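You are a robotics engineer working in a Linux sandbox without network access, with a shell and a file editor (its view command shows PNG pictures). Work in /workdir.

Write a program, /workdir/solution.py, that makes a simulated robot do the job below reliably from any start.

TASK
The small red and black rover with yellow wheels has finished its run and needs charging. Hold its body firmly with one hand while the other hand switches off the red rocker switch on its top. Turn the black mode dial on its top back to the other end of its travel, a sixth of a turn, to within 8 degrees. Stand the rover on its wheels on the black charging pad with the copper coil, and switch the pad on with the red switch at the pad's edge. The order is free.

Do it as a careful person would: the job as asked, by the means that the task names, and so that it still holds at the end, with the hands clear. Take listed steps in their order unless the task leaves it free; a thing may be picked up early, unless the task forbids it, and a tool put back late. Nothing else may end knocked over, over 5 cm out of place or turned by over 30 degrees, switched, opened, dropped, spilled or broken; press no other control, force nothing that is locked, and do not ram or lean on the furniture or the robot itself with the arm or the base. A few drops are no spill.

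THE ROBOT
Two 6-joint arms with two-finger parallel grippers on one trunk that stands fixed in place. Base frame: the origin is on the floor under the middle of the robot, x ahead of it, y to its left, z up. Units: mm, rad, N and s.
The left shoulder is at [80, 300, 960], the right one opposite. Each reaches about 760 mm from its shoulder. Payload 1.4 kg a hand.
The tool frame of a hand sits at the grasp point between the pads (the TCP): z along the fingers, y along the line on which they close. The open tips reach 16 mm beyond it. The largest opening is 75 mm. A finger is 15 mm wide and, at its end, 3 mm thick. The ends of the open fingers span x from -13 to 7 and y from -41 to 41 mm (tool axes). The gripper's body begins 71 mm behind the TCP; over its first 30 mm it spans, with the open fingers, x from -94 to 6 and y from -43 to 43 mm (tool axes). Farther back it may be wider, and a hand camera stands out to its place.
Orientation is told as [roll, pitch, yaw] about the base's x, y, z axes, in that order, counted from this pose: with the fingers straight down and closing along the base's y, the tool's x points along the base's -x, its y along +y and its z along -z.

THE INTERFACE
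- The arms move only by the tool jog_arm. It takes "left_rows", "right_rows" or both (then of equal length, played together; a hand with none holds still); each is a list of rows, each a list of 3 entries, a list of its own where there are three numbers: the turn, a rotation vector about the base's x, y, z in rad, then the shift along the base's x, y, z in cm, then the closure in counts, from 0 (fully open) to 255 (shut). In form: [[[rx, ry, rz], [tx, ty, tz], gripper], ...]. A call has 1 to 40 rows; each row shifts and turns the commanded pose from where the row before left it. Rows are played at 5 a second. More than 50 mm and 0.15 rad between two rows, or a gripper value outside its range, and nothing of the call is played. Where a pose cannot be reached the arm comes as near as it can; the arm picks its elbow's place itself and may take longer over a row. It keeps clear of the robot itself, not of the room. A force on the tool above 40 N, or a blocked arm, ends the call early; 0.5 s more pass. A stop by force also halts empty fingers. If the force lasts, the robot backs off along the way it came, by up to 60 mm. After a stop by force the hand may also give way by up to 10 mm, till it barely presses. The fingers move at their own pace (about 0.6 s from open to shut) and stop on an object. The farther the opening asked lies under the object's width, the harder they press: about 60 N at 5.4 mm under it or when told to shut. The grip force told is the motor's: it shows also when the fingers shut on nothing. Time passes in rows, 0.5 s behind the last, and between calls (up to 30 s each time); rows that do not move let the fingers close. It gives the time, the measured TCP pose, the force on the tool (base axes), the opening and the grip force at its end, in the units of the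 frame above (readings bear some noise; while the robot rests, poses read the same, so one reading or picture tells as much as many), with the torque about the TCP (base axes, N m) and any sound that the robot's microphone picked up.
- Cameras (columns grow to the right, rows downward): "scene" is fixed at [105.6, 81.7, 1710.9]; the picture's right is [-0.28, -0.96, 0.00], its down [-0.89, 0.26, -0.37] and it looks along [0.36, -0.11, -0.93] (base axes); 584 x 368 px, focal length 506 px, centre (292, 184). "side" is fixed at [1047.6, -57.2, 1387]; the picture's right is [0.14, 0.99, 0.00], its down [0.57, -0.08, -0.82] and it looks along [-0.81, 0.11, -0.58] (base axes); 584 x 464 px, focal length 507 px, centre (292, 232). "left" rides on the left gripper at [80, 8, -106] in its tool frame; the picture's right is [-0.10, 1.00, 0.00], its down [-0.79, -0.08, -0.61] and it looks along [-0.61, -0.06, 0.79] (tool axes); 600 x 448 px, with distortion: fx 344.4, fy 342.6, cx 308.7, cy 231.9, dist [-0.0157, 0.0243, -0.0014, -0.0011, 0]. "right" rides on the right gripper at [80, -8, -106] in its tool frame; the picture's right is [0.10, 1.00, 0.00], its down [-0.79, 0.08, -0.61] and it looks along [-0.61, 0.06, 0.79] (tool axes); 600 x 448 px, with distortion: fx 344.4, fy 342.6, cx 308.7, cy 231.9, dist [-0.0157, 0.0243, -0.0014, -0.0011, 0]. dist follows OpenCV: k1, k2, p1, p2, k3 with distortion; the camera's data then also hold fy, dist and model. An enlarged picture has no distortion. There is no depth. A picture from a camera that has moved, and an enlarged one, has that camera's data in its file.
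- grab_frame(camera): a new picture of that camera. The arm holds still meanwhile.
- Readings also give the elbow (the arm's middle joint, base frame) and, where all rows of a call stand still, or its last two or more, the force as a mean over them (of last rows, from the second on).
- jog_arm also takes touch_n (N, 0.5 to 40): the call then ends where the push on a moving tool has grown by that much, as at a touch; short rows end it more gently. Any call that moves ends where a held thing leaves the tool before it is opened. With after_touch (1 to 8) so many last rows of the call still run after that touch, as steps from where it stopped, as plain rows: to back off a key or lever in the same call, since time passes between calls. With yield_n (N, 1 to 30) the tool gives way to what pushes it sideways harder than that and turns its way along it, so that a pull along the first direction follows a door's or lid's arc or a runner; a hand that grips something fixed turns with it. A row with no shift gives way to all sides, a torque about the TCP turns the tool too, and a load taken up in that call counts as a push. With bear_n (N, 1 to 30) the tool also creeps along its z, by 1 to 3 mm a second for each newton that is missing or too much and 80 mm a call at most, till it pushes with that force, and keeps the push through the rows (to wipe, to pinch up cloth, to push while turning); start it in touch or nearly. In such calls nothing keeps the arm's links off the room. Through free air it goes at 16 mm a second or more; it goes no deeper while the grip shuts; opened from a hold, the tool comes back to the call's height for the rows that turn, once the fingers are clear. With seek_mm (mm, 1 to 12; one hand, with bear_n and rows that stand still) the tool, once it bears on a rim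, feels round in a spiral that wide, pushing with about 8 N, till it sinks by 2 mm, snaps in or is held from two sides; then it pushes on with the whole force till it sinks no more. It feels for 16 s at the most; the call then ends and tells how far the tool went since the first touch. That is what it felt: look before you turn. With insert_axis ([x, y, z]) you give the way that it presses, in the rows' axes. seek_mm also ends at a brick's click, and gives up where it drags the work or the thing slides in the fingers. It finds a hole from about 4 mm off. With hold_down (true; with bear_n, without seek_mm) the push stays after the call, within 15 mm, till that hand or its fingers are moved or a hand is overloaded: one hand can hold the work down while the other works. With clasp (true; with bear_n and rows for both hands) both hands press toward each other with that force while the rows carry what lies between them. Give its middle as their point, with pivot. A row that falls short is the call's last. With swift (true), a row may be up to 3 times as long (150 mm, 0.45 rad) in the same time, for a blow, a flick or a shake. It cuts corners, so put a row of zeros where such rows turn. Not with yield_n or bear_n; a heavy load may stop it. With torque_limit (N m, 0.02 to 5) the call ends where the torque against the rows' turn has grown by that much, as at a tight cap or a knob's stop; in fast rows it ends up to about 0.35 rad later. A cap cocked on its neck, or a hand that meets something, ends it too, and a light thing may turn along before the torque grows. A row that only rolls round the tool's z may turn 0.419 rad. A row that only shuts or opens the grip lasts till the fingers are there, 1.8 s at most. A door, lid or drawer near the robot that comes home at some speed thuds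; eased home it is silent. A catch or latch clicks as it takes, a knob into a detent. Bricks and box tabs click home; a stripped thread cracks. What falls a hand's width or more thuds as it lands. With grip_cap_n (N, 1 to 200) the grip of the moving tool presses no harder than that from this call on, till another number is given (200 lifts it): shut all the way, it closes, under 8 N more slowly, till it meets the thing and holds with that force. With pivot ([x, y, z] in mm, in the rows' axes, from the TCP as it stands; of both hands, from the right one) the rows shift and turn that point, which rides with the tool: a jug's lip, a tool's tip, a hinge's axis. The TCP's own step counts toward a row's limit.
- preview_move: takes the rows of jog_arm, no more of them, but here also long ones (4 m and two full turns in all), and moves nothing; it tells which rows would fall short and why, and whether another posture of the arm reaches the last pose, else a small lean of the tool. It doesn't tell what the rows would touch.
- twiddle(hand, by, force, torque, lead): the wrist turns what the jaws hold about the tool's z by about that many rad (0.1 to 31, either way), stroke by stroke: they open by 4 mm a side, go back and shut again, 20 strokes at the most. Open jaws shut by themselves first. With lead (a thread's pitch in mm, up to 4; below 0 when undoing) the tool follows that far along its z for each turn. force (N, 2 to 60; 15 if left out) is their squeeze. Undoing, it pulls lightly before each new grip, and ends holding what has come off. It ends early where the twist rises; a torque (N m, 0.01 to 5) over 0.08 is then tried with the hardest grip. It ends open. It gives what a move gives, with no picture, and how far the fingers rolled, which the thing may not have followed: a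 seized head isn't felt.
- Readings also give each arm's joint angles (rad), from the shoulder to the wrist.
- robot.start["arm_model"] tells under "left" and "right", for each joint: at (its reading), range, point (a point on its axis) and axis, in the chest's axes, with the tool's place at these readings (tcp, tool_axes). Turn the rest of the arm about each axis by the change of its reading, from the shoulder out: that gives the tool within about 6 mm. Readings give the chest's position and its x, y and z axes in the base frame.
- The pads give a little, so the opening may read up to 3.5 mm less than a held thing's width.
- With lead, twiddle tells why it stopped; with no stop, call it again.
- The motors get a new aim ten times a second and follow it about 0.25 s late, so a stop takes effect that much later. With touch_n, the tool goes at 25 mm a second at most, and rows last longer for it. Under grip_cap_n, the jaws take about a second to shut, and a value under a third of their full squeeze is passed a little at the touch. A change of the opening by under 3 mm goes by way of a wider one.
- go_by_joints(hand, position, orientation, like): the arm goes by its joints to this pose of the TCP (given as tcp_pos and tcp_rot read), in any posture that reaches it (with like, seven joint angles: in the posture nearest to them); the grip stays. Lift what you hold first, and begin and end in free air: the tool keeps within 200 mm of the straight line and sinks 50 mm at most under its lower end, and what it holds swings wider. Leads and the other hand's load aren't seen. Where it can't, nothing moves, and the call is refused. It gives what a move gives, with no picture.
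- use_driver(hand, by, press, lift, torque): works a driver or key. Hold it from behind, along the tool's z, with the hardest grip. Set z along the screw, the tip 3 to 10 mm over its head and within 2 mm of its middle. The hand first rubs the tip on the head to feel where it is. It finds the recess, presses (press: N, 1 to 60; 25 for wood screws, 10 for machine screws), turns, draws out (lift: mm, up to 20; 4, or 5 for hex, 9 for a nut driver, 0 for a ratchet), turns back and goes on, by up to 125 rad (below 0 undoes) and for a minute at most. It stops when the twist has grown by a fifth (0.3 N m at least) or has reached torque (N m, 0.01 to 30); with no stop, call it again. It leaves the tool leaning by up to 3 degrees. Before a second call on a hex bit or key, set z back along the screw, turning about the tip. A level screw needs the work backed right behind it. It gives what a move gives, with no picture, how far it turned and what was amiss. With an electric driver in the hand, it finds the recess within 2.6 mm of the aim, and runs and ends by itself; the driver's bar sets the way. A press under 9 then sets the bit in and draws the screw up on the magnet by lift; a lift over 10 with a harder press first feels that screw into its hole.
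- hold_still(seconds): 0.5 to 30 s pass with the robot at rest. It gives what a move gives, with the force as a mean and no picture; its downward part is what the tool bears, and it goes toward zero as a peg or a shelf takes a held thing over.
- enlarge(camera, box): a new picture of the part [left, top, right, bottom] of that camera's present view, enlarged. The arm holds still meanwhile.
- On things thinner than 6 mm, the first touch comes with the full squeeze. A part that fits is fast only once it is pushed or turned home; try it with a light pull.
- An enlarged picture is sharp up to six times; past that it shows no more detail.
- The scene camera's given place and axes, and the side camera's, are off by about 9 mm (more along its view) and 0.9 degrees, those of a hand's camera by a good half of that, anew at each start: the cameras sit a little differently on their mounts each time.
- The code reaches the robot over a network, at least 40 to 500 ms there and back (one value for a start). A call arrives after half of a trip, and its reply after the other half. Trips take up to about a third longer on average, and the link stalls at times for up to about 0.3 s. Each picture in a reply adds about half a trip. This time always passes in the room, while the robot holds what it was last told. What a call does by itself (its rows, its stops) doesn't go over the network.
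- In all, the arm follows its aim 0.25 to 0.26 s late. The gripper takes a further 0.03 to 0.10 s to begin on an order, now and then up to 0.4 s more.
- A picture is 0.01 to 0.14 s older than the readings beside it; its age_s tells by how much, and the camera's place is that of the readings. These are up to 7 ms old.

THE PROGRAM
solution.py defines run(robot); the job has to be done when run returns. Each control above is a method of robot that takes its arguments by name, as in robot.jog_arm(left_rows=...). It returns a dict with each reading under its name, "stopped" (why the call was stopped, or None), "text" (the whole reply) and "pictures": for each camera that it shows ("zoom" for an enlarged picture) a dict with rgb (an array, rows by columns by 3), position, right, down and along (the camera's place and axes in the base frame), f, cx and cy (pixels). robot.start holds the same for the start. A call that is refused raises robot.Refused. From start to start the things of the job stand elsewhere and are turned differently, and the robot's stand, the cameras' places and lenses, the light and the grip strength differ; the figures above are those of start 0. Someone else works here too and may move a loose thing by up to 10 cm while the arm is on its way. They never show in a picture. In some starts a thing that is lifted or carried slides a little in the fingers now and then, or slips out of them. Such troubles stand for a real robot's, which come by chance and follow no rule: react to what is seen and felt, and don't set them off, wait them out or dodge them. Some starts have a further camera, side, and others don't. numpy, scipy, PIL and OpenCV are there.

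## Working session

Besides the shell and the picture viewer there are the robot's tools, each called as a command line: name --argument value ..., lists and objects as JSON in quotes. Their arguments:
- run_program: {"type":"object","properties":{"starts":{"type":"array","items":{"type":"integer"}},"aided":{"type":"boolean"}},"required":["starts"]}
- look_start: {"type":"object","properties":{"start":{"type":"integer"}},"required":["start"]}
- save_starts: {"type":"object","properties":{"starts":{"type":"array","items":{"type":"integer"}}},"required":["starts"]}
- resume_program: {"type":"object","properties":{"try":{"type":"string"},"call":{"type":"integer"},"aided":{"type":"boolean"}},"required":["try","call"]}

Start 0 reads:
clock: 0.0
left_tcp_pos: [398.1, 302.8, 885.5]
left_tcp_rot: [0.005, -0.005, 0.0]
left_force: [0.0, 0.3, 0.5]
left_moment: [0.0, -0.02, -0.01]
left_grip_width: 74.9
left_gripper_force: 0.1
left_joint angles: [-0.005, 0.464, 0.0, 1.627, 1.044, 1.576, -0.005]
left_elbow: [199.5, 301.6, 1194.2]
right_tcp_pos: [397.0, -301.0, 884.5]
right_tcp_rot: [0.007, 0.0, 0.002]
right_force: [0.5, -0.2, -0.4]
right_moment: [-0.02, 0.03, 0.05]
right_grip_width: 75.1
right_gripper_force: 0.1
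right_joint angles: [-0.005, 0.468, 0.0, 1.628, 1.047, 1.564, -0.005]
right_elbow: [198.2, -300.8, 1194.3]
chest position: [-0.1, -0.1, 960.1]
chest axes: [[1.0, 0.0, 0.0], [0.0, 1.0, 0.0], [0.0, 0.0, 1.0]]
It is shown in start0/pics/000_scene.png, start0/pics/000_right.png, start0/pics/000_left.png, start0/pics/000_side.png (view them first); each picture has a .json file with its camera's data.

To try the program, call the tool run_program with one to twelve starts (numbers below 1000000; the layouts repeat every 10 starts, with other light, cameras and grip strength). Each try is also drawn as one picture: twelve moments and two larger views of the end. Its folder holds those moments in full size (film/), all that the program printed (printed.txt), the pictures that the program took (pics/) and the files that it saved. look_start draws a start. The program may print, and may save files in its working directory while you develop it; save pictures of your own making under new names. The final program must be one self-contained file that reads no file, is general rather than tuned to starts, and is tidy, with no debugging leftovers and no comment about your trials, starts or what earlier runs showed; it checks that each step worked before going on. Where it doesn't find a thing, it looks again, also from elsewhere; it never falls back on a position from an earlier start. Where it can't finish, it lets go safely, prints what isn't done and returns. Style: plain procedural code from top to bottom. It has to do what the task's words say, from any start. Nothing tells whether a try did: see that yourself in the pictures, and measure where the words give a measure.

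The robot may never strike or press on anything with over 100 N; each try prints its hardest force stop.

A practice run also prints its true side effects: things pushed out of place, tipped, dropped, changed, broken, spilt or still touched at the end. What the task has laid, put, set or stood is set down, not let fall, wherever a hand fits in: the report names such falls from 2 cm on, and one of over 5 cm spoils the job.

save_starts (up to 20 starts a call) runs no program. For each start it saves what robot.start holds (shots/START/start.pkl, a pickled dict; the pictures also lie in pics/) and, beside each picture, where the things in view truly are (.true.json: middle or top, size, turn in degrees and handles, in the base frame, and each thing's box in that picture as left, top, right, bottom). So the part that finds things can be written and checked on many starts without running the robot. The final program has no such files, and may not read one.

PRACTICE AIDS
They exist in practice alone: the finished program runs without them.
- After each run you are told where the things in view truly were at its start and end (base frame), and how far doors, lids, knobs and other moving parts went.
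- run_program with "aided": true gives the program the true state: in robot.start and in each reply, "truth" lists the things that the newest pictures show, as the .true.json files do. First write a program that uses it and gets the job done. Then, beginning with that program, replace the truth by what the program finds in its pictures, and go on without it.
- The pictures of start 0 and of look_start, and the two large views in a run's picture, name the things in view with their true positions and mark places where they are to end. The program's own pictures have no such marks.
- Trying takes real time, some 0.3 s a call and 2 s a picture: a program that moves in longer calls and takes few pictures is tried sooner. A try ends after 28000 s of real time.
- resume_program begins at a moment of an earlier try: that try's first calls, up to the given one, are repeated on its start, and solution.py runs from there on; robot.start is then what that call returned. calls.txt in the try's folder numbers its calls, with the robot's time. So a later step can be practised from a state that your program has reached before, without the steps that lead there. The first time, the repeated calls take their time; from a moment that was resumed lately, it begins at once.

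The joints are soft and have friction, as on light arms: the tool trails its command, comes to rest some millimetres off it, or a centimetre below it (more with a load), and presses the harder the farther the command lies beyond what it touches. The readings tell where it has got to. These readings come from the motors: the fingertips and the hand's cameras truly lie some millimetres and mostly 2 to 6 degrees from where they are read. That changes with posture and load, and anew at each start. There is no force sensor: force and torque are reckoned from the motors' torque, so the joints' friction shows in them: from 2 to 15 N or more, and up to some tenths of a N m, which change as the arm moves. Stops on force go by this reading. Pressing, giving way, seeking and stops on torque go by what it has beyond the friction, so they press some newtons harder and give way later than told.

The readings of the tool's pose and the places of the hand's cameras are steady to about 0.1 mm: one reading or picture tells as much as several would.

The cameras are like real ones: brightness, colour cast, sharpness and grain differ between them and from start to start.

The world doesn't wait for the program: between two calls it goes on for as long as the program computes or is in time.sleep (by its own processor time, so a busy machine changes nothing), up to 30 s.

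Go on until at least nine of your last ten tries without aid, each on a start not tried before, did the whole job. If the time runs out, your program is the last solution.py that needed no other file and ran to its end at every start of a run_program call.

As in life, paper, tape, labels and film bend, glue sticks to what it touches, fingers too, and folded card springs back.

```bash
cd /workdir; ls -laR . | head -50; cat start0/pics/*.json; nproc; free -g; python3 -V; pip list 2>/dev/null
```

```text
.:
total 16
drwxr-xr-x  4 agent agent 4096 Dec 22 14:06 .
drwxr-xr-x 22 root  root  4096 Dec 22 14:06 ..
drwxr-xr-x  2 agent agent 4096 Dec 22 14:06 pics
drwxr-xr-x  3 agent agent 4096 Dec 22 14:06 start0

./pics:
total 8
drwxr-xr-x 2 agent agent 4096 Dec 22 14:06 .
drwxr-xr-x 4 agent agent 4096 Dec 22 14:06 ..

./start0:
total 12
drwxr-xr-x 3 agent agent 4096 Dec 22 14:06 .
drwxr-xr-x 4 agent agent 4096 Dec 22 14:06 ..
drwxr-xr-x 2 agent agent 4096 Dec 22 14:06 pics

./start0/pics:
total 1236
drwxr-xr-x 2 agent agent   4096 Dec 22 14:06 .
drwxr-xr-x 3 agent agent   4096 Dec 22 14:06 ..
-rw-r--r-- 1 agent agent    276 Jan  1  1970 000_left.json
-rw-r--r-- 1 agent agent 293396 Jan  1  1970 000_left.png
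-rw-r--r-- 1 agent agent    275 Jan  1  1970 000_right.json
-rw-r--r-- 1 agent agent 304531 Jan  1  1970 000_right.png
-rw-r--r-- 1 agent agent    196 Jan  1  1970 000_scene.json
-rw-r--r-- 1 agent agent 285246 Jan  1  1970 000_scene.png
-rw-r--r-- 1 agent agent    194 Jan  1  1970 000_side.json
-rw-r--r-- 1 agent agent 348182 Jan  1  1970 000_side.png
{"position": [318.1, 310.3, 991.6], "right": [0.0994, 0.9951, 0.0056], "down": [0.7834, -0.0817, 0.6161], "along": [0.6135, -0.0569, -0.7876], "f": 344.4, "cx": 308.7, "cy": 231.9, "fy": 342.6, "dist": [-0.0157, 0.0243, -0.0014, -0.0011, 0], "model": "radial", "age_s": 0.079}{"position": [318.0, -309.5, 990.0], "right": [-0.0972, 0.9952, 0.006], "down": [0.7874, 0.0733, 0.6121], "along": [0.6088, 0.0641, -0.7907], "f": 344.4, "cx": 308.7, "cy": 231.9, "fy": 342.6, "dist": [-0.0157, 0.0243, -0.0014, -0.0011, 0], "model": "radial", "age_s": 0.073}{"position": [105.6, 81.7, 1710.9], "right": [-0.2838, -0.9589, 0.0], "down": [-0.8906, 0.2636, -0.3706], "along": [0.3554, -0.1052, -0.9288], "f": 505.5, "cx": 292.0, "cy": 184.0, "age_s": 0.089}{"position": [1047.6, -57.2, 1387.0], "right": [0.1383, 0.9904, 0.0], "down": [0.5711, -0.0797, -0.817], "along": [-0.8092, 0.113, -0.5766], "f": 507.0, "cx": 292.0, "cy": 232.0, "age_s": 0.086}2
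               total        used        free      shared  buff/cache   available
Mem:               3           0           3           0           0           3
Swap:              0           0           0
Python 3.13.15
```

View /workdir/start0/pics/000_scene.png

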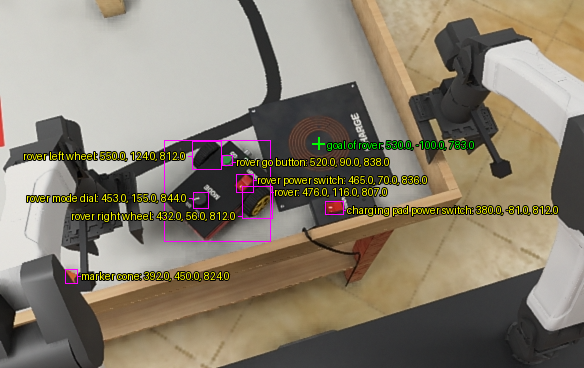

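View /workdir/start0/pics/000_side.png

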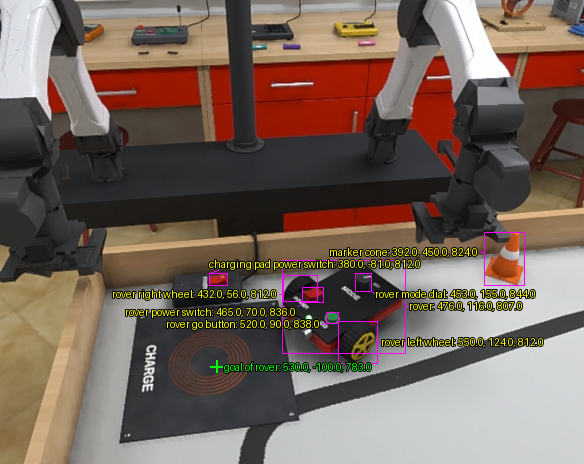

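View /workdir/start0/pics/000_left.png

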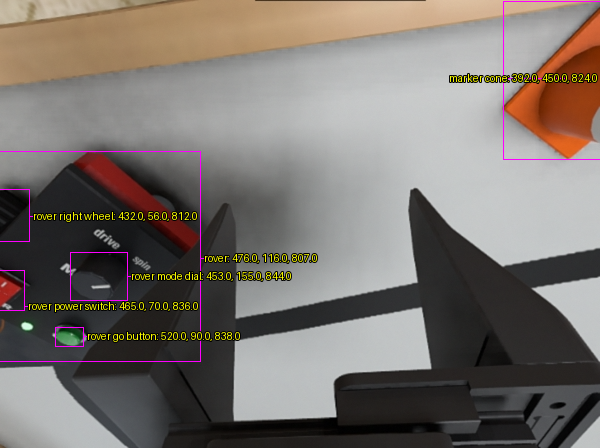

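View /workdir/start0/pics/000_right.png

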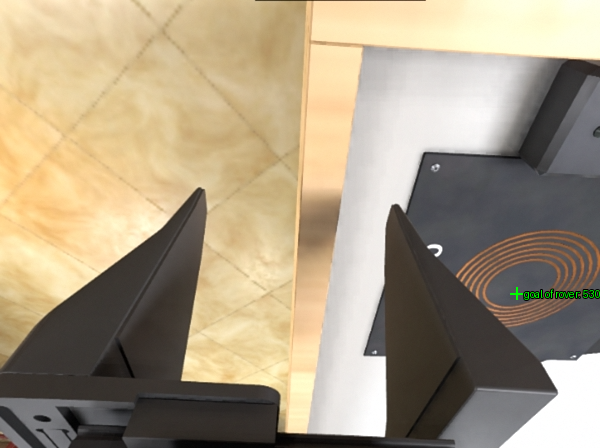

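save_starts --starts '[0,1,2,3,4,5,6,7,8,9,10,11,12,13,14,15,16,17,18,19]'

```text
shots/0: start.pkl, pics/000_scene.true.json, pics/000_right.true.json, pics/000_left.true.json, pics/000_side.true.json
shots/1: start.pkl, pics/000_scene.true.json, pics/000_right.true.json, pics/000_left.true.json, pics/000_side.true.json
shots/2: start.pkl, pics/000_scene.true.json, pics/000_right.true.json, pics/000_left.true.json, pics/000_side.true.json
shots/3: start.pkl, pics/000_scene.true.json, pics/000_right.true.json, pics/000_left.true.json, pics/000_side.true.json
shots/4: start.pkl, pics/000_scene.true.json, pics/000_right.true.json, pics/000_left.true.json, pics/000_side.true.json
shots/5: start.pkl, pics/000_scene.true.json, pics/000_right.true.json, pics/000_left.true.json, pics/000_side.true.json
shots/6: start.pkl, pics/000_scene.true.json, pics/000_right.true.json, pics/000_left.true.json, pics/000_side.true.json
shots/7: start.pkl, pics/000_scene.true.json, pics/000_right.true.json, pics/000_left.true.json, pics/000_side.true.json
shots/8: start.pkl, pics/000_scene.true.json, pics/000_right.true.json, pics/000_left.true.json, pics/000_side.true.json
shots/9: start.pkl, pics/000_scene.true.json, pics/000_right.true.json, pics/000_left.true.json, pics/000_side.true.json
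shots/10: start.pkl, pics/000_scene.true.json, pics/000_right.true.json, pics/000_left.true.json, pics/000_side.true.json
shots/11: start.pkl, pics/000_scene.true.json, pics/000_right.true.json, pics/000_left.true.json, pics/000_side.true.json
shots/12: start.pkl, pics/000_scene.true.json, pics/000_right.true.json, pics/000_left.true.json, pics/000_side.true.json
shots/13: start.pkl, pics/000_scene.true.json, pics/000_right.true.json, pics/000_left.true.json, pics/000_side.true.json
shots/14: start.pkl, pics/000_scene.true.json, pics/000_right.true.json, pics/000_left.true.json, pics/000_side.true.json
shots/15: start.pkl, pics/000_scene.true.json, pics/000_right.true.json, pics/000_left.true.json, pics/000_side.true.json
shots/16: start.pkl, pics/000_scene.true.json, pics/000_right.true.json, pics/000_left.true.json, pics/000_side.true.json
shots/17: start.pkl, pics/000_scene.true.json, pics/000_right.true.json, pics/000_left.true.json, pics/000_side.true.json
shots/18: start.pkl, pics/000_scene.true.json, pics/000_right.true.json, pics/000_left.true.json, pics/000_side.true.json
shots/19: start.pkl, pics/000_scene.true.json, pics/000_right.true.json, pics/000_left.true.json, pics/000_side.true.json
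```

```bash
cd /workdir; ls shots/0 shots/0/pics shots/1/pics; cat shots/0/pics/000_scene.true.json; echo; cat shots/0/pics/000_side.true.json; python3 -c "
import pickle
d=pickle.load(open('shots/0/start.pkl','rb'))
for k,v in d.items():
    if k=='pictures':
        for c,p in v.items(): print(c,{a:(b if a!='rgb' else b.shape) for a,b in p.items()})
    else: print(k,v)
import cv2,scipy,numpy;print(cv2.__version__,scipy.__version__,numpy.__version__)
"
```

```text
shots/0:
pics
start.pkl

shots/0/pics:
000_left.json
000_left.png
000_left.true.json
000_right.json
000_right.png
000_right.true.json
000_scene.json
000_scene.png
000_scene.true.json
000_side.json
000_side.png
000_side.true.json

shots/1/pics:
000_left.json
000_left.png
000_left.true.json
000_right.json
000_right.png
000_right.true.json
000_scene.json
000_scene.png
000_scene.true.json
000_side.json
000_side.png
000_side.true.json
{"time_s": 0.0, "things": [{"name": "rover", "centre": [476.0, 116.0, 807.0], "size": [110.0, 181.0, 54.0], "yaw": 30.0, "tilt": 0, "foot_top_z": [780.0, 834.0], "box": [164, 140, 270, 241]}, {"name": "rover power switch", "centre": [465.0, 70.0, 836.0], "handles": [[469.0, 62.0, 844.0], [459.0, 79.0, 840.0]], "moves": "turns", "axis": [-0.86, -0.5, 0.0], "pivot": [465.0, 69.0, 834.0], "now": 12.0, "shut_open": [-12.0, 12.0], "box": [236, 174, 253, 192]}, {"name": "rover mode dial", "centre": [453.0, 155.0, 844.0], "handles": [[453.0, 155.0, 846.0]], "moves": "turns", "axis": [0.0, 0.0, -1.0], "pivot": [453.0, 155.0, 834.0], "now": 60.0, "shut_open": [0.0, 60.0], "box": [193, 192, 208, 208]}, {"name": "charging pad plate", "top": [530.0, -100.0, 783.0], "size": [220.0, 220.0], "yaw": 0.0}, {"name": "charging pad power switch", "centre": [380.0, -81.0, 812.0], "handles": [[380.0, -91.0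, 816.0], [380.0, -72.0, 820.0]], "moves": "turns", "axis": [-1.0, 0.0, 0.0], "pivot": [380.0, -80.0, 810.0], "now": -12.0, "shut_open": [-12.0, 12.0], "box": [325, 201, 343, 214]}, {"name": "marker cone", "centre": [392.0, 450.0, 824.0], "size": [60.0, 60.0, 89.0], "yaw": 51.0, "tilt": 0, "foot_top_z": [780.0, 869.0], "box": [65, 269, 77, 283]}, {"name": "rover left wheel", "centre": [550.0, 124.0, 812.0], "moves": "turns", "axis": [0.86, 0.5, 0.0], "pivot": [548.0, 123.0, 812.0], "now": 0.0, "shut_open": [0.0, 360.0], "box": [192, 141, 221, 169]}, {"name": "rover go button", "centre": [520.0, 90.0, 838.0], "handles": [[520.0, 90.0, 842.0]], "moves": "slides", "axis": [0.0, 0.0, -1.0], "now": -0.0, "shut_open": [0.0, 3.0], "box": [222, 155, 232, 165]}, {"name": "rover right wheel", "centre": [432.0, 56.0, 812.0], "moves": "turns", "axis": [0.86, 0.5, 0.0], "pivot": [434.0, 57.0, 812.0], "now": 0.0, "shut_open": [0.0, 360.0], "box": [242, 186, 272, 218]}]}
{"time_s": 0.0, "things": [{"name": "rover", "centre": [476.0, 116.0, 807.0], "size": [110.0, 181.0, 54.0], "yaw": 30.0, "tilt": 0, "foot_top_z": [780.0, 834.0], "box": [282, 260, 405, 353]}, {"name": "rover power switch", "centre": [465.0, 70.0, 836.0], "handles": [[469.0, 62.0, 844.0], [459.0, 79.0, 840.0]], "moves": "turns", "axis": [-0.86, -0.5, 0.0], "pivot": [465.0, 69.0, 834.0], "now": 12.0, "shut_open": [-12.0, 12.0], "box": [302, 287, 323, 302]}, {"name": "rover mode dial", "centre": [453.0, 155.0, 844.0], "handles": [[453.0, 155.0, 846.0]], "moves": "turns", "axis": [0.0, 0.0, -1.0], "pivot": [453.0, 155.0, 834.0], "now": 60.0, "shut_open": [0.0, 60.0], "box": [355, 273, 371, 291]}, {"name": "charging pad plate", "top": [530.0, -100.0, 783.0], "size": [220.0, 220.0], "yaw": 0.0}, {"name": "charging pad power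 switch", "centre": [380.0, -81.0, 812.0], "handles": [[380.0, -91.0, 816.0], [380.0, -72.0, 820.0]], "moves": "turns", "axis": [-1.0, 0.0, 0.0], "pivot": [380.0, -80.0, 810.0], "now": -12.0, "shut_open": [-12.0, 12.0], "box": [209, 273, 227, 285]}, {"name": "marker cone", "centre": [392.0, 450.0, 824.0], "size": [60.0, 60.0, 89.0], "yaw": 51.0, "tilt": 0, "foot_top_z": [780.0, 869.0], "box": [484, 232, 524, 285]}, {"name": "rover left wheel", "centre": [550.0, 124.0, 812.0], "moves": "turns", "axis": [0.86, 0.5, 0.0], "pivot": [548.0, 123.0, 812.0], "now": 0.0, "shut_open": [0.0, 360.0], "box": [338, 321, 377, 363]}, {"name": "rover go button", "centre": [520.0, 90.0, 838.0], "handles": [[520.0, 90.0, 842.0]], "moves": "slides", "axis": [0.0, 0.0, -1.0], "now": -0.0, "shut_open": [0.0, 3.0], "box": [326, 312, 338, 323]}, {"name": "rover right wheel", "centre": [432.0, 56.0, 812.0], "moves": "turns", "axis": [0.86, 0.5, 0.0], "pivot": [434.0, 57.0, 812.0], "now": 0.0, "shut_open": [0.0, 360.0], "box": [283, 275, 317, 301]}]}stopped None
text clock: 0.0
left_tcp_pos: [398.1, 302.8, 885.5]
left_tcp_rot: [0.005, -0.005, 0.0]
left_force: [0.0, 0.3, 0.5]
left_moment: [0.0, -0.02, -0.01]
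left_grip_width: 74.9
left_gripper_force: 0.1
left_joint angles: [-0.005, 0.464, 0.0, 1.627, 1.044, 1.576, -0.005]
left_elbow: [199.5, 301.6, 1194.2]
right_tcp_pos: [397.0, -301.0, 884.5]
right_tcp_rot: [0.007, 0.0, 0.002]
right_force: [0.5, -0.2, -0.4]
right_moment: [-0.02, 0.03, 0.05]
right_grip_width: 75.1
right_gripper_force: 0.1
right_joint angles: [-0.005, 0.468, 0.0, 1.628, 1.047, 1.564, -0.005]
right_elbow: [198.2, -300.8, 1194.3]
chest position: [-0.1, -0.1, 960.1]
chest axes: [[1.0, 0.0, 0.0], [0.0, 1.0, 0.0], [0.0, 0.0, 1.0]]
clock 0.0
left_tcp_pos [398.1, 302.8, 885.5]
left_tcp_rot [0.005, -0.005, 0.0]
left_force [0.0, 0.3, 0.5]
left_moment [0.0, -0.02, -0.01]
left_grip_width 74.9
left_gripper_force 0.1
left_joint angles [-0.005, 0.464, 0.0, 1.627, 1.044, 1.576, -0.005]
left_elbow [199.5, 301.6, 1194.2]
right_tcp_pos [397.0, -301.0, 884.5]
right_tcp_rot [0.007, 0.0, 0.002]
right_force [0.5, -0.2, -0.4]
right_moment [-0.02, 0.03, 0.05]
right_grip_width 75.1
right_gripper_force 0.1
right_joint angles [-0.005, 0.468, 0.0, 1.628, 1.047, 1.564, -0.005]
right_elbow [198.2, -300.8, 1194.3]
chest position [-0.1, -0.1, 960.1]
chest axes [[1.0, 0.0, 0.0], [0.0, 1.0, 0.0], [0.0, 0.0, 1.0]]
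scene {'position': array([ 105.6,   81.7, 1710.9]), 'right': array([-0.2838, -0.9589,  0.    ]), 'down': array([-0.8906,  0.2636, -0.3706]), 'along': array([ 0.3554, -0.1052, -0.9288]), 'f': 505.5, 'cx': 292.0, 'cy': 184.0, 'age_s': 0.089, 'rgb': (368, 584, 3)}
right {'position': array([ 318. , -309.5,  990. ]), 'right': array([-0.0972,  0.9952,  0.006 ]), 'down': array([0.7874, 0.0733, 0.6121]), 'along': array([ 0.6088,  0.0641, -0.7907]), 'f': 344.4, 'cx': 308.7, 'cy': 231.9, 'fy': 342.6, 'dist': array([-0.0157,  0.0243, -0.0014, -0.0011,  0.    ]), 'model': 'radial', 'age_s': 0.073, 'rgb': (448, 600, 3)}
left {'position': array([318.1, 310.3, 991.6]), 'right': array([0.0994, 0.9951, 0.0056]), 'down': array([ 0.7834, -0.0817,  0.6161]), 'along': array([ 0.6135, -0.0569, -0.7876]), 'f': 344.4, 'cx': 308.7, 'cy': 231.9, 'fy': 342.6, 'dist': array([-0.0157,  0.0243, -0.0014, -0.0011,  0.    ]), 'model': 'radial', 'age_s': 0.079, 'rgb': (448, 600, 3)}
side {'position': array([1047.6,  -57.2, 1387. ]), 'right': array([0.1383, 0.9904, 0.    ]), 'down': array([ 0.5711, -0.0797, -0.817 ]), 'along': array([-0.8092,  0.113 , -0.5766]), 'f': 507.0, 'cx': 292.0, 'cy': 232.0, 'age_s': 0.086, 'rgb': (464, 584, 3)}
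arm_model {'left': {'at': [-0.00506, 0.46496, 0.0, 1.62647, 1.04441, 1.57603, -0.00576], 'range': [[-2.58309, 3.01942], [-1.53589, 2.05949], [0.0, 0.0], [0.03491, 3.05433], [-1.53589, 1.53589], [0.03491, 3.10669], [-2.05949, 2.05949]], 'point': [[60.0, 300.0, -40.9], [80.0, 300.1, 0.0], [80.0, 300.1, 0.0], [198.4, 300.7, 236.0], [440.7, 301.9, 166.1], [480.7, 302.2, 92.4], [441.4, 302.1, 56.8]], 'axis': [[0.0, 0.0, -1.0], [-0.0051, 1.0, 0.0], [0.0, 0.0, 0.0], [-0.0051, 1.0, 0.0], [-0.0051, 1.0, 0.0], [1.0, 0.0051, 0.0057], [-0.0057, -0.0053, 1.0]], 'slides': [False, False, False, False, False, False, False], 'tcp': [398.1, 302.9, -74.4], 'tool_axes': [[-1.0, 0.0006, -0.0057], [0.0006, 1.0, 0.0053], [0.0057, 0.0053, -1.0]]}, 'right': {'at': [-0.00471, 0.46775, 0.0, 1.62804, 1.04632, 1.56451, -0.00576], 'range': [[-2.58309, 3.01942], [-1.53589, 2.05949], [0.0, 0.0], [0.03491, 3.05433], [-1.53589, 1.53589], [0.03491, 3.10669], [-2.05949, 2.05949]], 'point': [[60.0, -300.0, -40.9], [80.0, -300.1, 0.0], [80.0, -300.1, 0.0], [199.0, -300.6, 235.6], [441.1, -301.8, 164.8], [480.6, -302.0, 90.7], [441.1, -301.6, 55.5]], 'axis': [[0.0, 0.0, 1.0], [0.0047, 1.0, 0.0], [0.0, 0.0, 0.0], [0.0047, 1.0, 0.0], [0.0047, 1.0, 0.0], [-1.0, 0.0047, 0.0006], [-0.0006, 0.0063, -1.0]], 'slides': [False, False, False, False, False, False, False], 'tcp': [397.0, -300.8, -75.5], 'tool_axes': [[-1.0, -0.001, 0.0006], [-0.001, 1.0, 0.0063], [-0.0006, 0.0063, -1.0]]}}
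4.12.0 1.16.1 2.3.5
```

```bash
cd /workdir; mkdir -p dev; cat > dev/summ.py <<'E'
import json,pickle,glob,sys
import numpy as np, cv2
for s in range(20):
    d=pickle.load(open(f'shots/{s}/start.pkl','rb'))
    th={}
    for f in glob.glob(f'shots/{s}/pics/*.true.json'):
        for t in json.load(open(f))['things']: th[t['name']]=t
    print(s,[k for k in ('scene','side','left','right') if k in d], d['left_tcp_pos'],d['right_tcp_pos'],d['chest position'], d['scene']['position'],d['scene']['f'])
    for n,t in sorted(th.items()):
        if 'wheel' in n: continue
        print('    ',n,t.get('centre',t.get('top')),t.get('size',''),t.get('yaw',''),t.get('now',''),t.get('shut_open',''),t.get('axis',''))
ims=[]
for s in range(20):
    d=pickle.load(open(f'shots/{s}/start.pkl','rb'))
    im=d['scene']['rgb'][:,:,::-1].copy(); cv2.putText(im,str(s),(5,25),0,1,(0,0,255),2); ims.append(im)
for k in range(2):
    a=ims[k*10:k*10+10]+[ims[0]*0]*2
    cv2.imwrite(f'dev/scenes{k}.png',np.vstack([np.hstack(a[i*3:i*3+3]) for i in range(4)]))
E
python3 dev/summ.py
```

```text
Traceback (most recent call last):
  File "/workdir/dev/summ.py", line 8, in <module>
    print(s,[k for k in ('scene','side','left','right') if k in d], d['left_tcp_pos'],d['right_tcp_pos'],d['chest position'], d['scene']['position'],d['scene']['f'])
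                                                                                                                              ~^^^^^^^^^
KeyError: 'scene'
```

View /workdir/dev/scenes0.png

```text
The path /workdir/dev/scenes0.png does not exist. Please provide a valid path.
```

```bash
cd /workdir; sed -i "s/\[k for k in ('scene','side','left','right') if k in d\]/list(d['pictures'])/; s/d\['scene'\]/d['pictures']['scene']/g" dev/summ.py; python3 dev/summ.py
```

```text
0 ['scene', 'right', 'left', 'side'] [398.1, 302.8, 885.5] [397.0, -301.0, 884.5] [-0.1, -0.1, 960.1] [ 105.6   81.7 1710.9] 505.5
     charging pad plate [530.0, -100.0, 783.0] [220.0, 220.0] 0.0   
     charging pad power switch [380.0, -81.0, 812.0]   -12.0 [-12.0, 12.0] [-1.0, 0.0, 0.0]
     marker cone [392.0, 450.0, 824.0] [60.0, 60.0, 89.0] 51.0   
     rover [476.0, 116.0, 807.0] [110.0, 181.0, 54.0] 30.0   
     rover go button [520.0, 90.0, 838.0]   -0.0 [0.0, 3.0] [0.0, 0.0, -1.0]
     rover mode dial [453.0, 155.0, 844.0]   60.0 [0.0, 60.0] [0.0, 0.0, -1.0]
     rover power switch [465.0, 70.0, 836.0]   12.0 [-12.0, 12.0] [-0.86, -0.5, 0.0]
1 ['scene', 'right', 'left', 'side'] [398.1, 301.0, 885.4] [396.7, -302.6, 884.2] [0.0, 0.0, 959.9] [ 326.4  -44.  1861.8] 340.4
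     charging pad plate [530.0, -100.0, 783.0] [220.0, 220.0] 0.0   
     charging pad power switch [380.0, -81.0, 812.0]   -12.0 [-12.0, 12.0] [-1.0, 0.0, 0.0]
     marker cone [510.0, 516.0, 824.0] [60.0, 60.0, 89.0] 51.0   
     rover [535.0, 281.0, 807.0] [110.0, 181.0, 54.0] 8.0   
     rover go button [566.0, 240.0, 838.0]   -0.0 [0.0, 3.0] [0.0, 0.0, -1.0]
     rover mode dial [529.0, 326.0, 844.0]   60.0 [0.0, 60.0] [0.0, 0.0, -1.0]
     rover power switch [507.0, 242.0, 836.0]   12.0 [-12.0, 12.0] [-0.99, -0.13, 0.0]
2 ['scene', 'right', 'left', 'side'] [393.9, 301.0, 889.6] [397.7, -302.8, 885.7] [-0.1, 0.1, 960.1] [ 261.7 -131.5 1771.1] 396.5
     charging pad plate [580.0, -100.0, 783.0] [220.0, 220.0] 0.0   
     charging pad power switch [430.0, -81.0, 812.0]   -12.0 [-12.0, 12.0] [-1.0, 0.0, 0.0]
     marker cone [449.0, 450.0, 824.0] [60.0, 60.0, 89.0] 51.0   
     rover [515.0, 190.0, 807.0] [110.0, 181.0, 54.0] 12.0   
     rover go button [549.0, 151.0, 838.0]   -0.0 [0.0, 3.0] [0.0, 0.0, -1.0]
     rover mode dial [505.0, 234.0, 844.0]   60.0 [0.0, 60.0] [0.0, 0.0, -1.0]
     rover power switch [490.0, 149.0, 836.0]   12.0 [-12.0, 12.0] [-0.98, -0.22, 0.0]
3 ['scene', 'right', 'left', 'side'] [396.8, 300.4, 885.4] [398.9, -299.5, 884.6] [-0.0, 0.0, 960.0] [ 286.7   38.3 1801.8] 482.1
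     charging pad plate [530.0, -200.0, 783.0] [220.0, 220.0] 0.0   
     charging pad power switch [380.0, -181.0, 812.0]   -12.0 [-12.0, 12.0] [-1.0, 0.0, 0.0]
     marker cone [510.0, 292.0, 824.0] [60.0, 60.0, 89.0] 51.0   
     rover [588.0, 44.0, 807.0] [110.0, 181.0, 54.0] 2.0   
     rover go button [615.0, 1.0, 838.0]   -0.0 [0.0, 3.0] [0.0, 0.0, -1.0]
     rover mode dial [586.0, 90.0, 844.0]   60.0 [0.0, 60.0] [0.0, 0.0, -1.0]
     rover power switch [556.0, 9.0, 836.0]   12.0 [-12.0, 12.0] [-1.0, -0.03, 0.0]
4 ['scene', 'right', 'left', 'side'] [394.8, 302.0, 887.2] [397.9, -299.6, 885.3] [-0.1, 0.1, 960.1] [ 434.9  -79.5 1771.1] 457.2
     charging pad plate [580.0, -150.0, 783.0] [220.0, 220.0] 0.0   
     charging pad power switch [430.0, -131.0, 812.0]   -12.0 [-12.0, 12.0] [-1.0, 0.0, 0.0]
     marker cone [510.0, 400.0, 824.0] [60.0, 60.0, 89.0] 51.0   
     rover [507.0, 74.0, 807.0] [110.0, 181.0, 54.0] -20.0   
     rover go button [515.0, 23.0, 838.0]   -0.0 [0.0, 3.0] [0.0, 0.0, -1.0]
     rover mode dial [523.0, 116.0, 844.0]   60.0 [0.0, 60.0] [0.0, 0.0, -1.0]
     rover power switch [464.0, 53.0, 836.0]   12.0 [-12.0, 12.0] [-0.94, 0.35, 0.0]
5 ['scene', 'right', 'left', 'side'] [396.2, 301.0, 886.8] [397.7, -303.0, 884.4] [0.0, -0.0, 960.1] [ 676.4   60.7 1823. ] 390.2
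     charging pad plate [530.0, -100.0, 783.0] [220.0, 220.0] 0.0   
     charging pad power switch [380.0, -81.0, 812.0]   -12.0 [-12.0, 12.0] [-1.0, 0.0, 0.0]
     marker cone [510.0, 488.0, 824.0] [60.0, 60.0, 89.0] 51.0   
     rover [603.0, 171.0, 807.0] [110.0, 181.0, 54.0] 38.0   
     rover go button [650.0, 151.0, 838.0]   -0.0 [0.0, 3.0] [0.0, 0.0, -1.0]
     rover mode dial [575.0, 207.0, 844.0]   60.0 [0.0, 60.0] [0.0, 0.0, -1.0]
     rover power switch [598.0, 124.0, 836.0]   12.0 [-12.0, 12.0] [-0.79, -0.61, 0.0]
6 ['scene', 'right', 'left', 'side'] [397.4, 303.1, 885.9] [399.7, -302.5, 885.9] [0.0, -0.1, 959.9] [ 200.2  198.3 1782.3] 505.5
     charging pad plate [530.0, -150.0, 783.0] [220.0, 220.0] 0.0   
     charging pad power switch [380.0, -131.0, 812.0]   -12.0 [-12.0, 12.0] [-1.0, 0.0, 0.0]
     marker cone [645.0, 400.0, 824.0] [60.0, 60.0, 89.0] 51.0   
     rover [686.0, 111.0, 807.0] [110.0, 181.0, 54.0] -6.0   
     rover go button [706.0, 63.0, 838.0]   -0.0 [0.0, 3.0] [0.0, 0.0, -1.0]
     rover mode dial [691.0, 156.0, 844.0]   60.0 [0.0, 60.0] [0.0, 0.0, -1.0]
     rover power switch [649.0, 80.0, 836.0]   12.0 [-12.0, 12.0] [-0.99, 0.11, 0.0]
7 ['scene', 'right', 'left', 'side'] [396.3, 299.8, 886.2] [397.1, -300.7, 884.7] [-0.1, 0.1, 960.0] [ 248.8   -5.5 1847.2] 484.5
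     charging pad plate [530.0, -150.0, 783.0] [220.0, 220.0] 0.0   
     charging pad power switch [380.0, -131.0, 812.0]   -12.0 [-12.0, 12.0] [-1.0, 0.0, 0.0]
     marker cone [510.0, 462.0, 824.0] [60.0, 60.0, 89.0] 51.0   
     rover [542.0, 221.0, 807.0] [110.0, 181.0, 54.0] -18.0   
     rover go button [552.0, 171.0, 838.0]   -0.0 [0.0, 3.0] [0.0, 0.0, -1.0]
     rover mode dial [556.0, 264.0, 844.0]   60.0 [0.0, 60.0] [0.0, 0.0, -1.0]
     rover power switch [500.0, 198.0, 836.0]   12.0 [-12.0, 12.0] [-0.95, 0.31, 0.0]
8 ['scene', 'right', 'left', 'side'] [396.5, 301.5, 886.3] [398.2, -299.6, 885.4] [-0.0, -0.1, 959.9] [ 185.6  -57.3 1731.3] 465.5
     charging pad plate [580.0, -150.0, 783.0] [220.0, 220.0] 0.0   
     charging pad power switch [430.0, -131.0, 812.0]   -12.0 [-12.0, 12.0] [-1.0, 0.0, 0.0]
     marker cone [486.0, 400.0, 824.0] [60.0, 60.0, 89.0] 51.0   
     rover [538.0, 49.0, 807.0] [110.0, 181.0, 54.0] -2.0   
     rover go button [562.0, 4.0, 838.0]   -0.0 [0.0, 3.0] [0.0, 0.0, -1.0]
     rover mode dial [539.0, 95.0, 844.0]   60.0 [0.0, 60.0] [0.0, 0.0, -1.0]
     rover power switch [504.0, 16.0, 836.0]   12.0 [-12.0, 12.0] [-1.0, 0.03, 0.0]
9 ['scene', 'right', 'left', 'side'] [397.8, 302.5, 886.6] [398.8, -299.5, 885.3] [0.1, 0.0, 959.9] [ 409.5  161.  1809.9] 416.1
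     charging pad plate [530.0, -150.0, 783.0] [220.0, 220.0] 0.0   
     charging pad power switch [380.0, -131.0, 812.0]   -12.0 [-12.0, 12.0] [-1.0, 0.0, 0.0]
     marker cone [448.0, 400.0, 824.0] [60.0, 60.0, 89.0] 51.0   
     rover [545.0, 142.0, 807.0] [110.0, 181.0, 54.0] 44.0   
     rover go button [594.0, 127.0, 838.0]   -0.0 [0.0, 3.0] [0.0, 0.0, -1.0]
     rover mode dial [514.0, 174.0, 844.0]   60.0 [0.0, 60.0] [0.0, 0.0, -1.0]
     rover power switch [545.0, 94.0, 836.0]   12.0 [-12.0, 12.0] [-0.72, -0.69, 0.0]
10 ['scene', 'right', 'left', 'side'] [398.4, 299.2, 885.5] [396.5, -301.7, 884.3] [-0.0, 0.0, 960.1] [ 231.4  109.5 1744.4] 505.5
     charging pad plate [530.0, -100.0, 783.0] [220.0, 220.0] 0.0   
     charging pad power switch [380.0, -81.0, 812.0]   -12.0 [-12.0, 12.0] [-1.0, 0.0, 0.0]
     marker cone [392.0, 450.0, 824.0] [60.0, 60.0, 89.0] 51.0   
     rover [476.0, 116.0, 807.0] [110.0, 181.0, 54.0] 30.0   
     rover go button [520.0, 90.0, 838.0]   -0.0 [0.0, 3.0] [0.0, 0.0, -1.0]
     rover mode dial [453.0, 155.0, 844.0]   60.0 [0.0, 60.0] [0.0, 0.0, -1.0]
     rover power switch [465.0, 70.0, 836.0]   12.0 [-12.0, 12.0] [-0.86, -0.5, 0.0]
11 ['scene', 'right', 'left', 'side'] [257.3, 596.4, 883.7] [396.7, -300.8, 884.2] [-0.0, -0.1, 960.1] [ 246.5  177.  1900.4] 505.5
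     charging pad plate [530.0, -100.0, 783.0] [220.0, 220.0] 0.0   
     charging pad power switch [380.0, -81.0, 812.0]   -12.0 [-12.0, 12.0] [-1.0, 0.0, 0.0]
     marker cone [510.0, 516.0, 824.0] [60.0, 60.0, 89.0] 51.0   
     rover [535.0, 281.0, 807.0] [110.0, 181.0, 54.0] 8.0   
     rover mode dial [529.0, 326.0, 844.0]   60.0 [0.0, 60.0] [0.0, 0.0, -1.0]
     rover power switch [507.0, 242.0, 836.0]   12.0 [-12.0, 12.0] [-0.99, -0.13, 0.0]
12 ['scene', 'right', 'left', 'side'] [393.8, 302.8, 889.3] [397.9, -297.3, 885.3] [-0.1, -0.1, 959.9] [ 229.8   35.7 1770. ] 505.5
     charging pad plate [580.0, -100.0, 783.0] [220.0, 220.0] 0.0   
     charging pad power switch [430.0, -81.0, 812.0]   -12.0 [-12.0, 12.0] [-1.0, 0.0, 0.0]
     marker cone [449.0, 450.0, 824.0] [60.0, 60.0, 89.0] 51.0   
     rover [515.0, 190.0, 807.0] [110.0, 181.0, 54.0] 12.0   
     rover go button [549.0, 151.0, 838.0]   -0.0 [0.0, 3.0] [0.0, 0.0, -1.0]
     rover mode dial [505.0, 234.0, 844.0]   60.0 [0.0, 60.0] [0.0, 0.0, -1.0]
     rover power switch [490.0, 149.0, 836.0]   12.0 [-12.0, 12.0] [-0.98, -0.22, 0.0]
13 ['scene', 'right', 'left', 'side'] [397.0, 300.8, 885.3] [398.9, -299.4, 884.3] [0.1, -0.0, 960.1] [ 253.4   12.1 1797.8] 505.5
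     charging pad plate [530.0, -200.0, 783.0] [220.0, 220.0] 0.0   
     charging pad power switch [380.0, -181.0, 812.0]   -12.0 [-12.0, 12.0] [-1.0, 0.0, 0.0]
     marker cone [510.0, 292.0, 824.0] [60.0, 60.0, 89.0] 51.0   
     rover [588.0, 44.0, 807.0] [110.0, 181.0, 54.0] 2.0   
     rover go button [615.0, 1.0, 838.0]   -0.0 [0.0, 3.0] [0.0, 0.0, -1.0]
     rover mode dial [586.0, 90.0, 844.0]   60.0 [0.0, 60.0] [0.0, 0.0, -1.0]
     rover power switch [556.0, 9.0, 836.0]   12.0 [-12.0, 12.0] [-1.0, -0.03, 0.0]
14 ['scene', 'right', 'left', 'side'] [395.7, 297.4, 887.3] [397.8, -302.8, 885.2] [0.1, -0.1, 959.8] [ 240.9 -182.4 1725.2] 434.0
     charging pad plate [580.0, -150.0, 783.0] [220.0, 220.0] 0.0   
     charging pad power switch [430.0, -131.0, 812.0]   -12.0 [-12.0, 12.0] [-1.0, 0.0, 0.0]
     marker cone [510.0, 400.0, 824.0] [60.0, 60.0, 89.0] 51.0   
     rover [507.0, 74.0, 807.0] [110.0, 181.0, 54.0] -20.0   
     rover go button [515.0, 23.0, 838.0]   -0.0 [0.0, 3.0] [0.0, 0.0, -1.0]
     rover mode dial [523.0, 116.0, 844.0]   60.0 [0.0, 60.0] [0.0, 0.0, -1.0]
     rover power switch [464.0, 53.0, 836.0]   12.0 [-12.0, 12.0] [-0.94, 0.35, 0.0]
15 ['scene', 'right', 'left', 'side'] [396.4, 296.8, 886.5] [397.5, -299.5, 884.2] [0.1, 0.1, 959.9] [ 118.4   91.6 1806.8] 505.5
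     charging pad plate [530.0, -100.0, 783.0] [220.0, 220.0] 0.0   
     charging pad power switch [380.0, -81.0, 812.0]   -12.0 [-12.0, 12.0] [-1.0, 0.0, 0.0]
     marker cone [510.0, 488.0, 824.0] [60.0, 60.0, 89.0] 51.0   
     rover [603.0, 171.0, 807.0] [110.0, 181.0, 54.0] 38.0   
     rover go button [650.0, 151.0, 838.0]   -0.0 [0.0, 3.0] [0.0, 0.0, -1.0]
     rover mode dial [575.0, 207.0, 844.0]   60.0 [0.0, 60.0] [0.0, 0.0, -1.0]
     rover power switch [598.0, 124.0, 836.0]   12.0 [-12.0, 12.0] [-0.79, -0.61, 0.0]
16 ['scene', 'right', 'left', 'side'] [397.4, 301.3, 885.1] [399.1, -302.8, 884.9] [-0.0, -0.3, 959.9] [ 194.1  -37.  1804.9] 355.8
     charging pad plate [530.0, -150.0, 783.0] [220.0, 220.0] 0.0   
     charging pad power switch [380.0, -131.0, 812.0]   -12.0 [-12.0, 12.0] [-1.0, 0.0, 0.0]
     marker cone [645.0, 400.0, 824.0] [60.0, 60.0, 89.0] 51.0   
     rover [686.0, 111.0, 807.0] [110.0, 181.0, 54.0] -6.0   
     rover go button [706.0, 63.0, 838.0]   -0.0 [0.0, 3.0] [0.0, 0.0, -1.0]
     rover mode dial [691.0, 156.0, 844.0]   60.0 [0.0, 60.0] [0.0, 0.0, -1.0]
     rover power switch [649.0, 80.0, 836.0]   12.0 [-12.0, 12.0] [-0.99, 0.11, 0.0]
17 ['scene', 'right', 'left', 'side'] [397.0, 297.5, 887.0] [397.8, -297.7, 885.2] [-0.1, 0.1, 960.0] [  67.6  -48.  1793.3] 467.0
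     charging pad plate [530.0, -150.0, 783.0] [220.0, 220.0] 0.0   
     charging pad power switch [380.0, -131.0, 812.0]   -12.0 [-12.0, 12.0] [-1.0, 0.0, 0.0]
     marker cone [510.0, 462.0, 824.0] [60.0, 60.0, 89.0] 51.0   
     rover [542.0, 221.0, 807.0] [110.0, 181.0, 54.0] -18.0   
     rover go button [552.0, 171.0, 838.0]   -0.0 [0.0, 3.0] [0.0, 0.0, -1.0]
     rover mode dial [556.0, 264.0, 844.0]   60.0 [0.0, 60.0] [0.0, 0.0, -1.0]
     rover power switch [500.0, 198.0, 836.0]   12.0 [-12.0, 12.0] [-0.95, 0.31, 0.0]
18 ['scene', 'right', 'left', 'side'] [397.1, 298.8, 886.1] [398.2, -299.8, 885.3] [-0.1, 0.1, 960.0] [ 258.9  -51.9 1751.7] 446.1
     charging pad plate [580.0, -150.0, 783.0] [220.0, 220.0] 0.0   
     charging pad power switch [430.0, -131.0, 812.0]   -12.0 [-12.0, 12.0] [-1.0, 0.0, 0.0]
     marker cone [486.0, 400.0, 824.0] [60.0, 60.0, 89.0] 51.0   
     rover [538.0, 49.0, 807.0] [110.0, 181.0, 54.0] -2.0   
     rover go button [562.0, 4.0, 838.0]   -0.0 [0.0, 3.0] [0.0, 0.0, -1.0]
     rover mode dial [539.0, 95.0, 844.0]   60.0 [0.0, 60.0] [0.0, 0.0, -1.0]
     rover power switch [504.0, 16.0, 836.0]   12.0 [-12.0, 12.0] [-1.0, 0.03, 0.0]
19 ['scene', 'right', 'left', 'side'] [397.8, 300.4, 886.8] [399.2, -301.0, 885.5] [0.1, 0.1, 960.0] [ 128.7   83.4 1780.7] 505.5
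     charging pad plate [530.0, -150.0, 783.0] [220.0, 220.0] 0.0   
     charging pad power switch [380.0, -131.0, 812.0]   -12.0 [-12.0, 12.0] [-1.0, 0.0, 0.0]
     marker cone [448.0, 400.0, 824.0] [60.0, 60.0, 89.0] 51.0   
     rover [545.0, 142.0, 807.0] [110.0, 181.0, 54.0] 44.0   
     rover go button [594.0, 127.0, 838.0]   -0.0 [0.0, 3.0] [0.0, 0.0, -1.0]
     rover mode dial [514.0, 174.0, 844.0]   60.0 [0.0, 60.0] [0.0, 0.0, -1.0]
     rover power switch [545.0, 94.0, 836.0]   12.0 [-12.0, 12.0] [-0.72, -0.69, 0.0]
```

View /workdir/dev/scenes0.png

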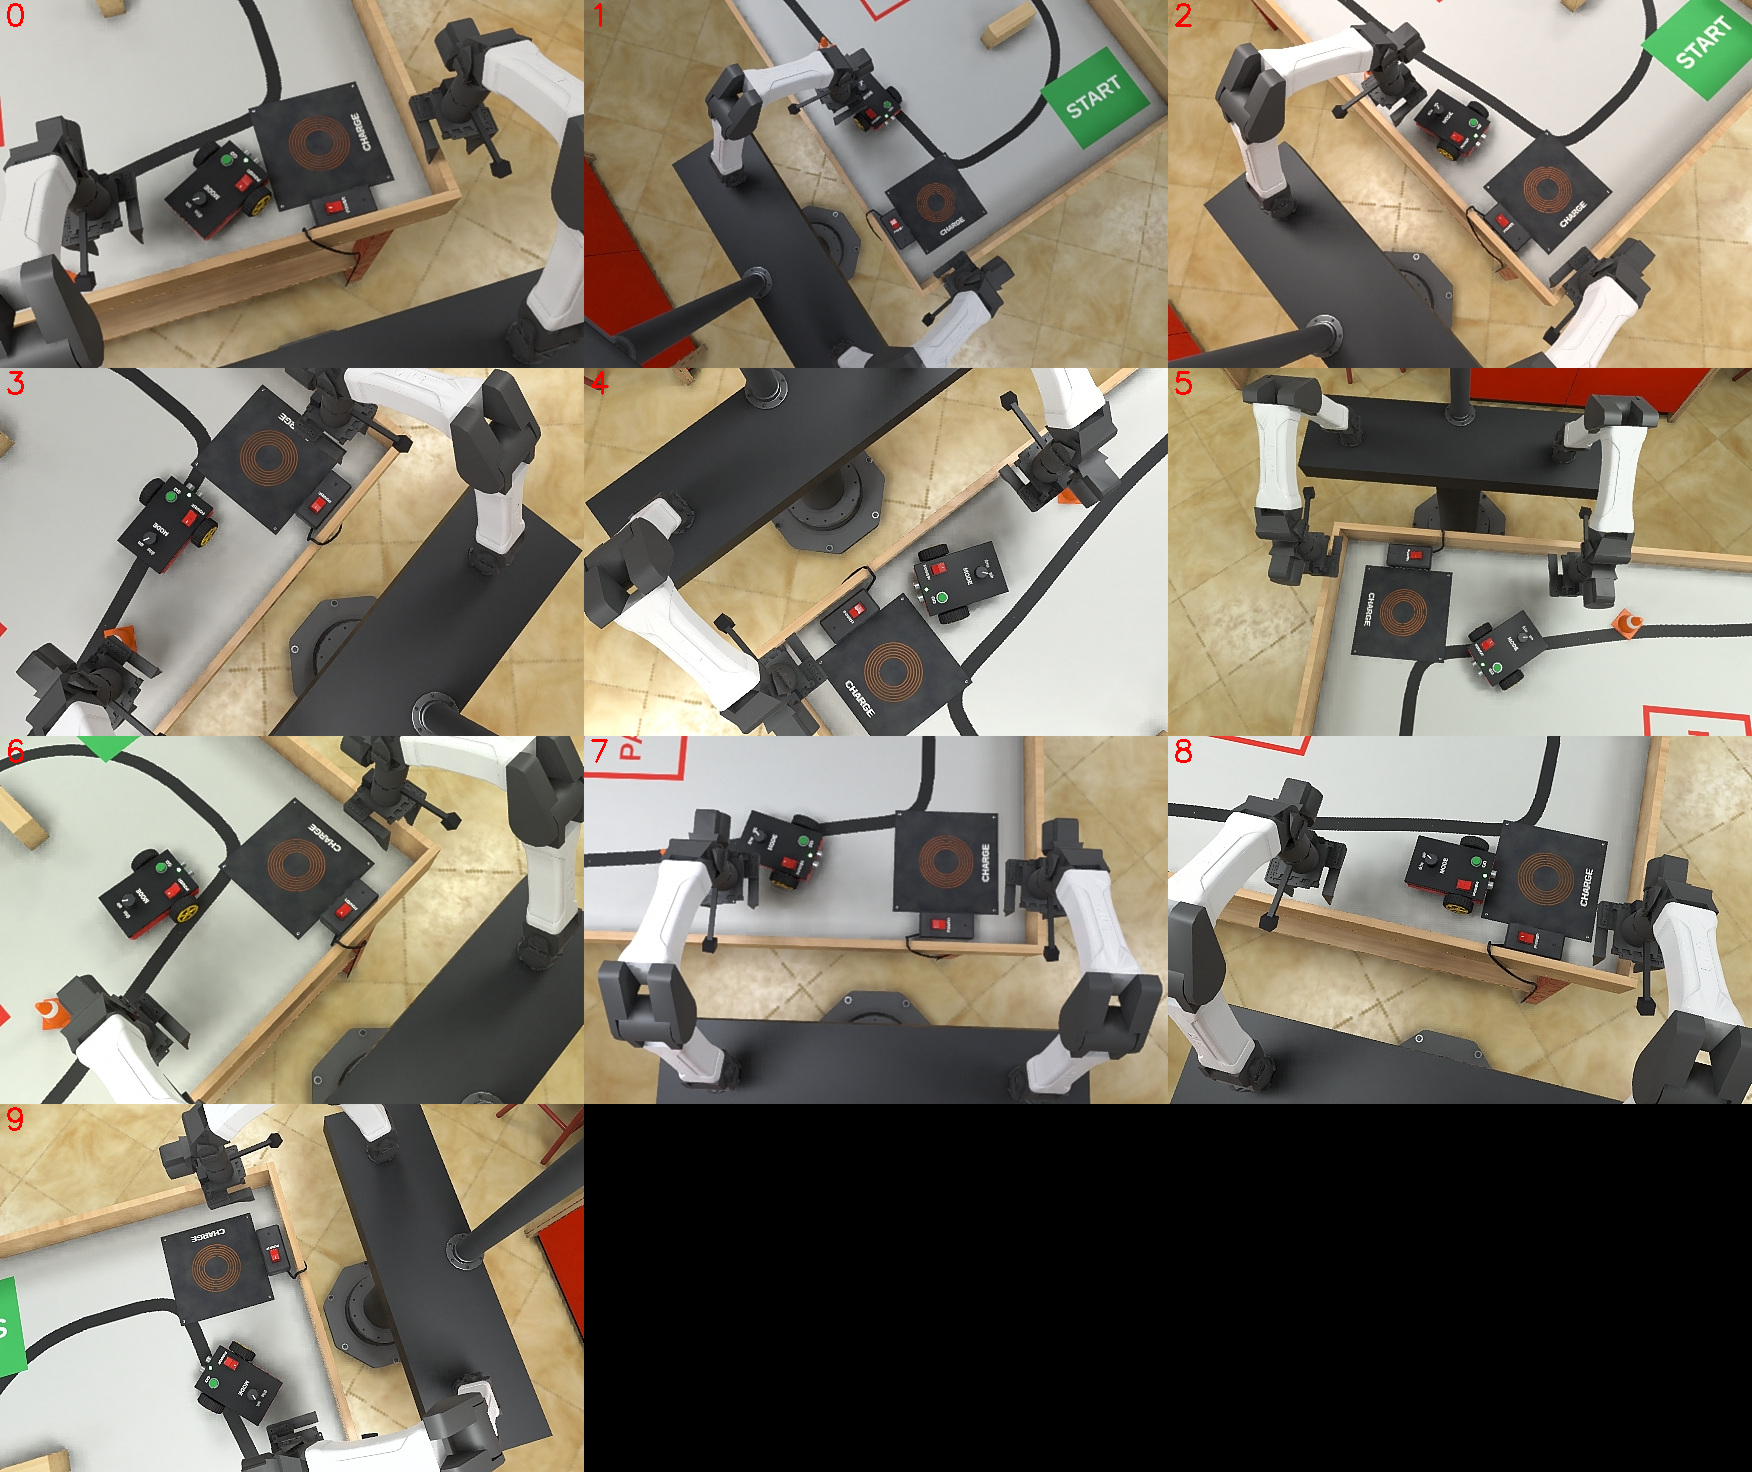

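```bash
cd /workdir; cat > solution.py <<'E'
import numpy as np, pickle
def proj(c,p):
    d=np.array(p)-c['position']; z=d@c['along']
    return c['cx']+c['f']*(d@c['right'])/z, c['cy']+c['f']*(d@c['down'])/z
def run(robot):
    s=robot.start
    print([k for k in dir(robot) if not k.startswith('_')])
    print(s['truth'])
    T={t['name']:t for t in s['truth']} if isinstance(s['truth'],list) else None
    for cam in ('scene','side'):
        c=s['pictures'][cam]
        for n,w in (('rover',70),('charging pad power switch',45)):
            u,v=proj(c,T[n]['centre'])
            r=robot.enlarge(camera=cam,box=[int(u-w),int(v-w*.75),int(u+w),int(v+w*.75)])
            print(r['text'])
            print({k:(v if k!='rgb' else v.shape) for k,v in r['pictures']['zoom'].items()})
    r=robot.jog_arm(left_rows=[[[0,0,0],[0,0,3],0]]*3)
    print(r['text']); print(r.keys(), r['pictures'].keys())
    r=robot.grab_frame(camera='left')
    print(r['text']); print(r.keys(), r['pictures'].keys())
    r=robot.preview_move(left_rows=[[[0,0,0],[50,0,0],0]])
    print(r)
    r=robot.preview_move(left_rows=[[[0,0,0],[5,0,0],0]])
    print(r)
E
```

```text
(no output)
```

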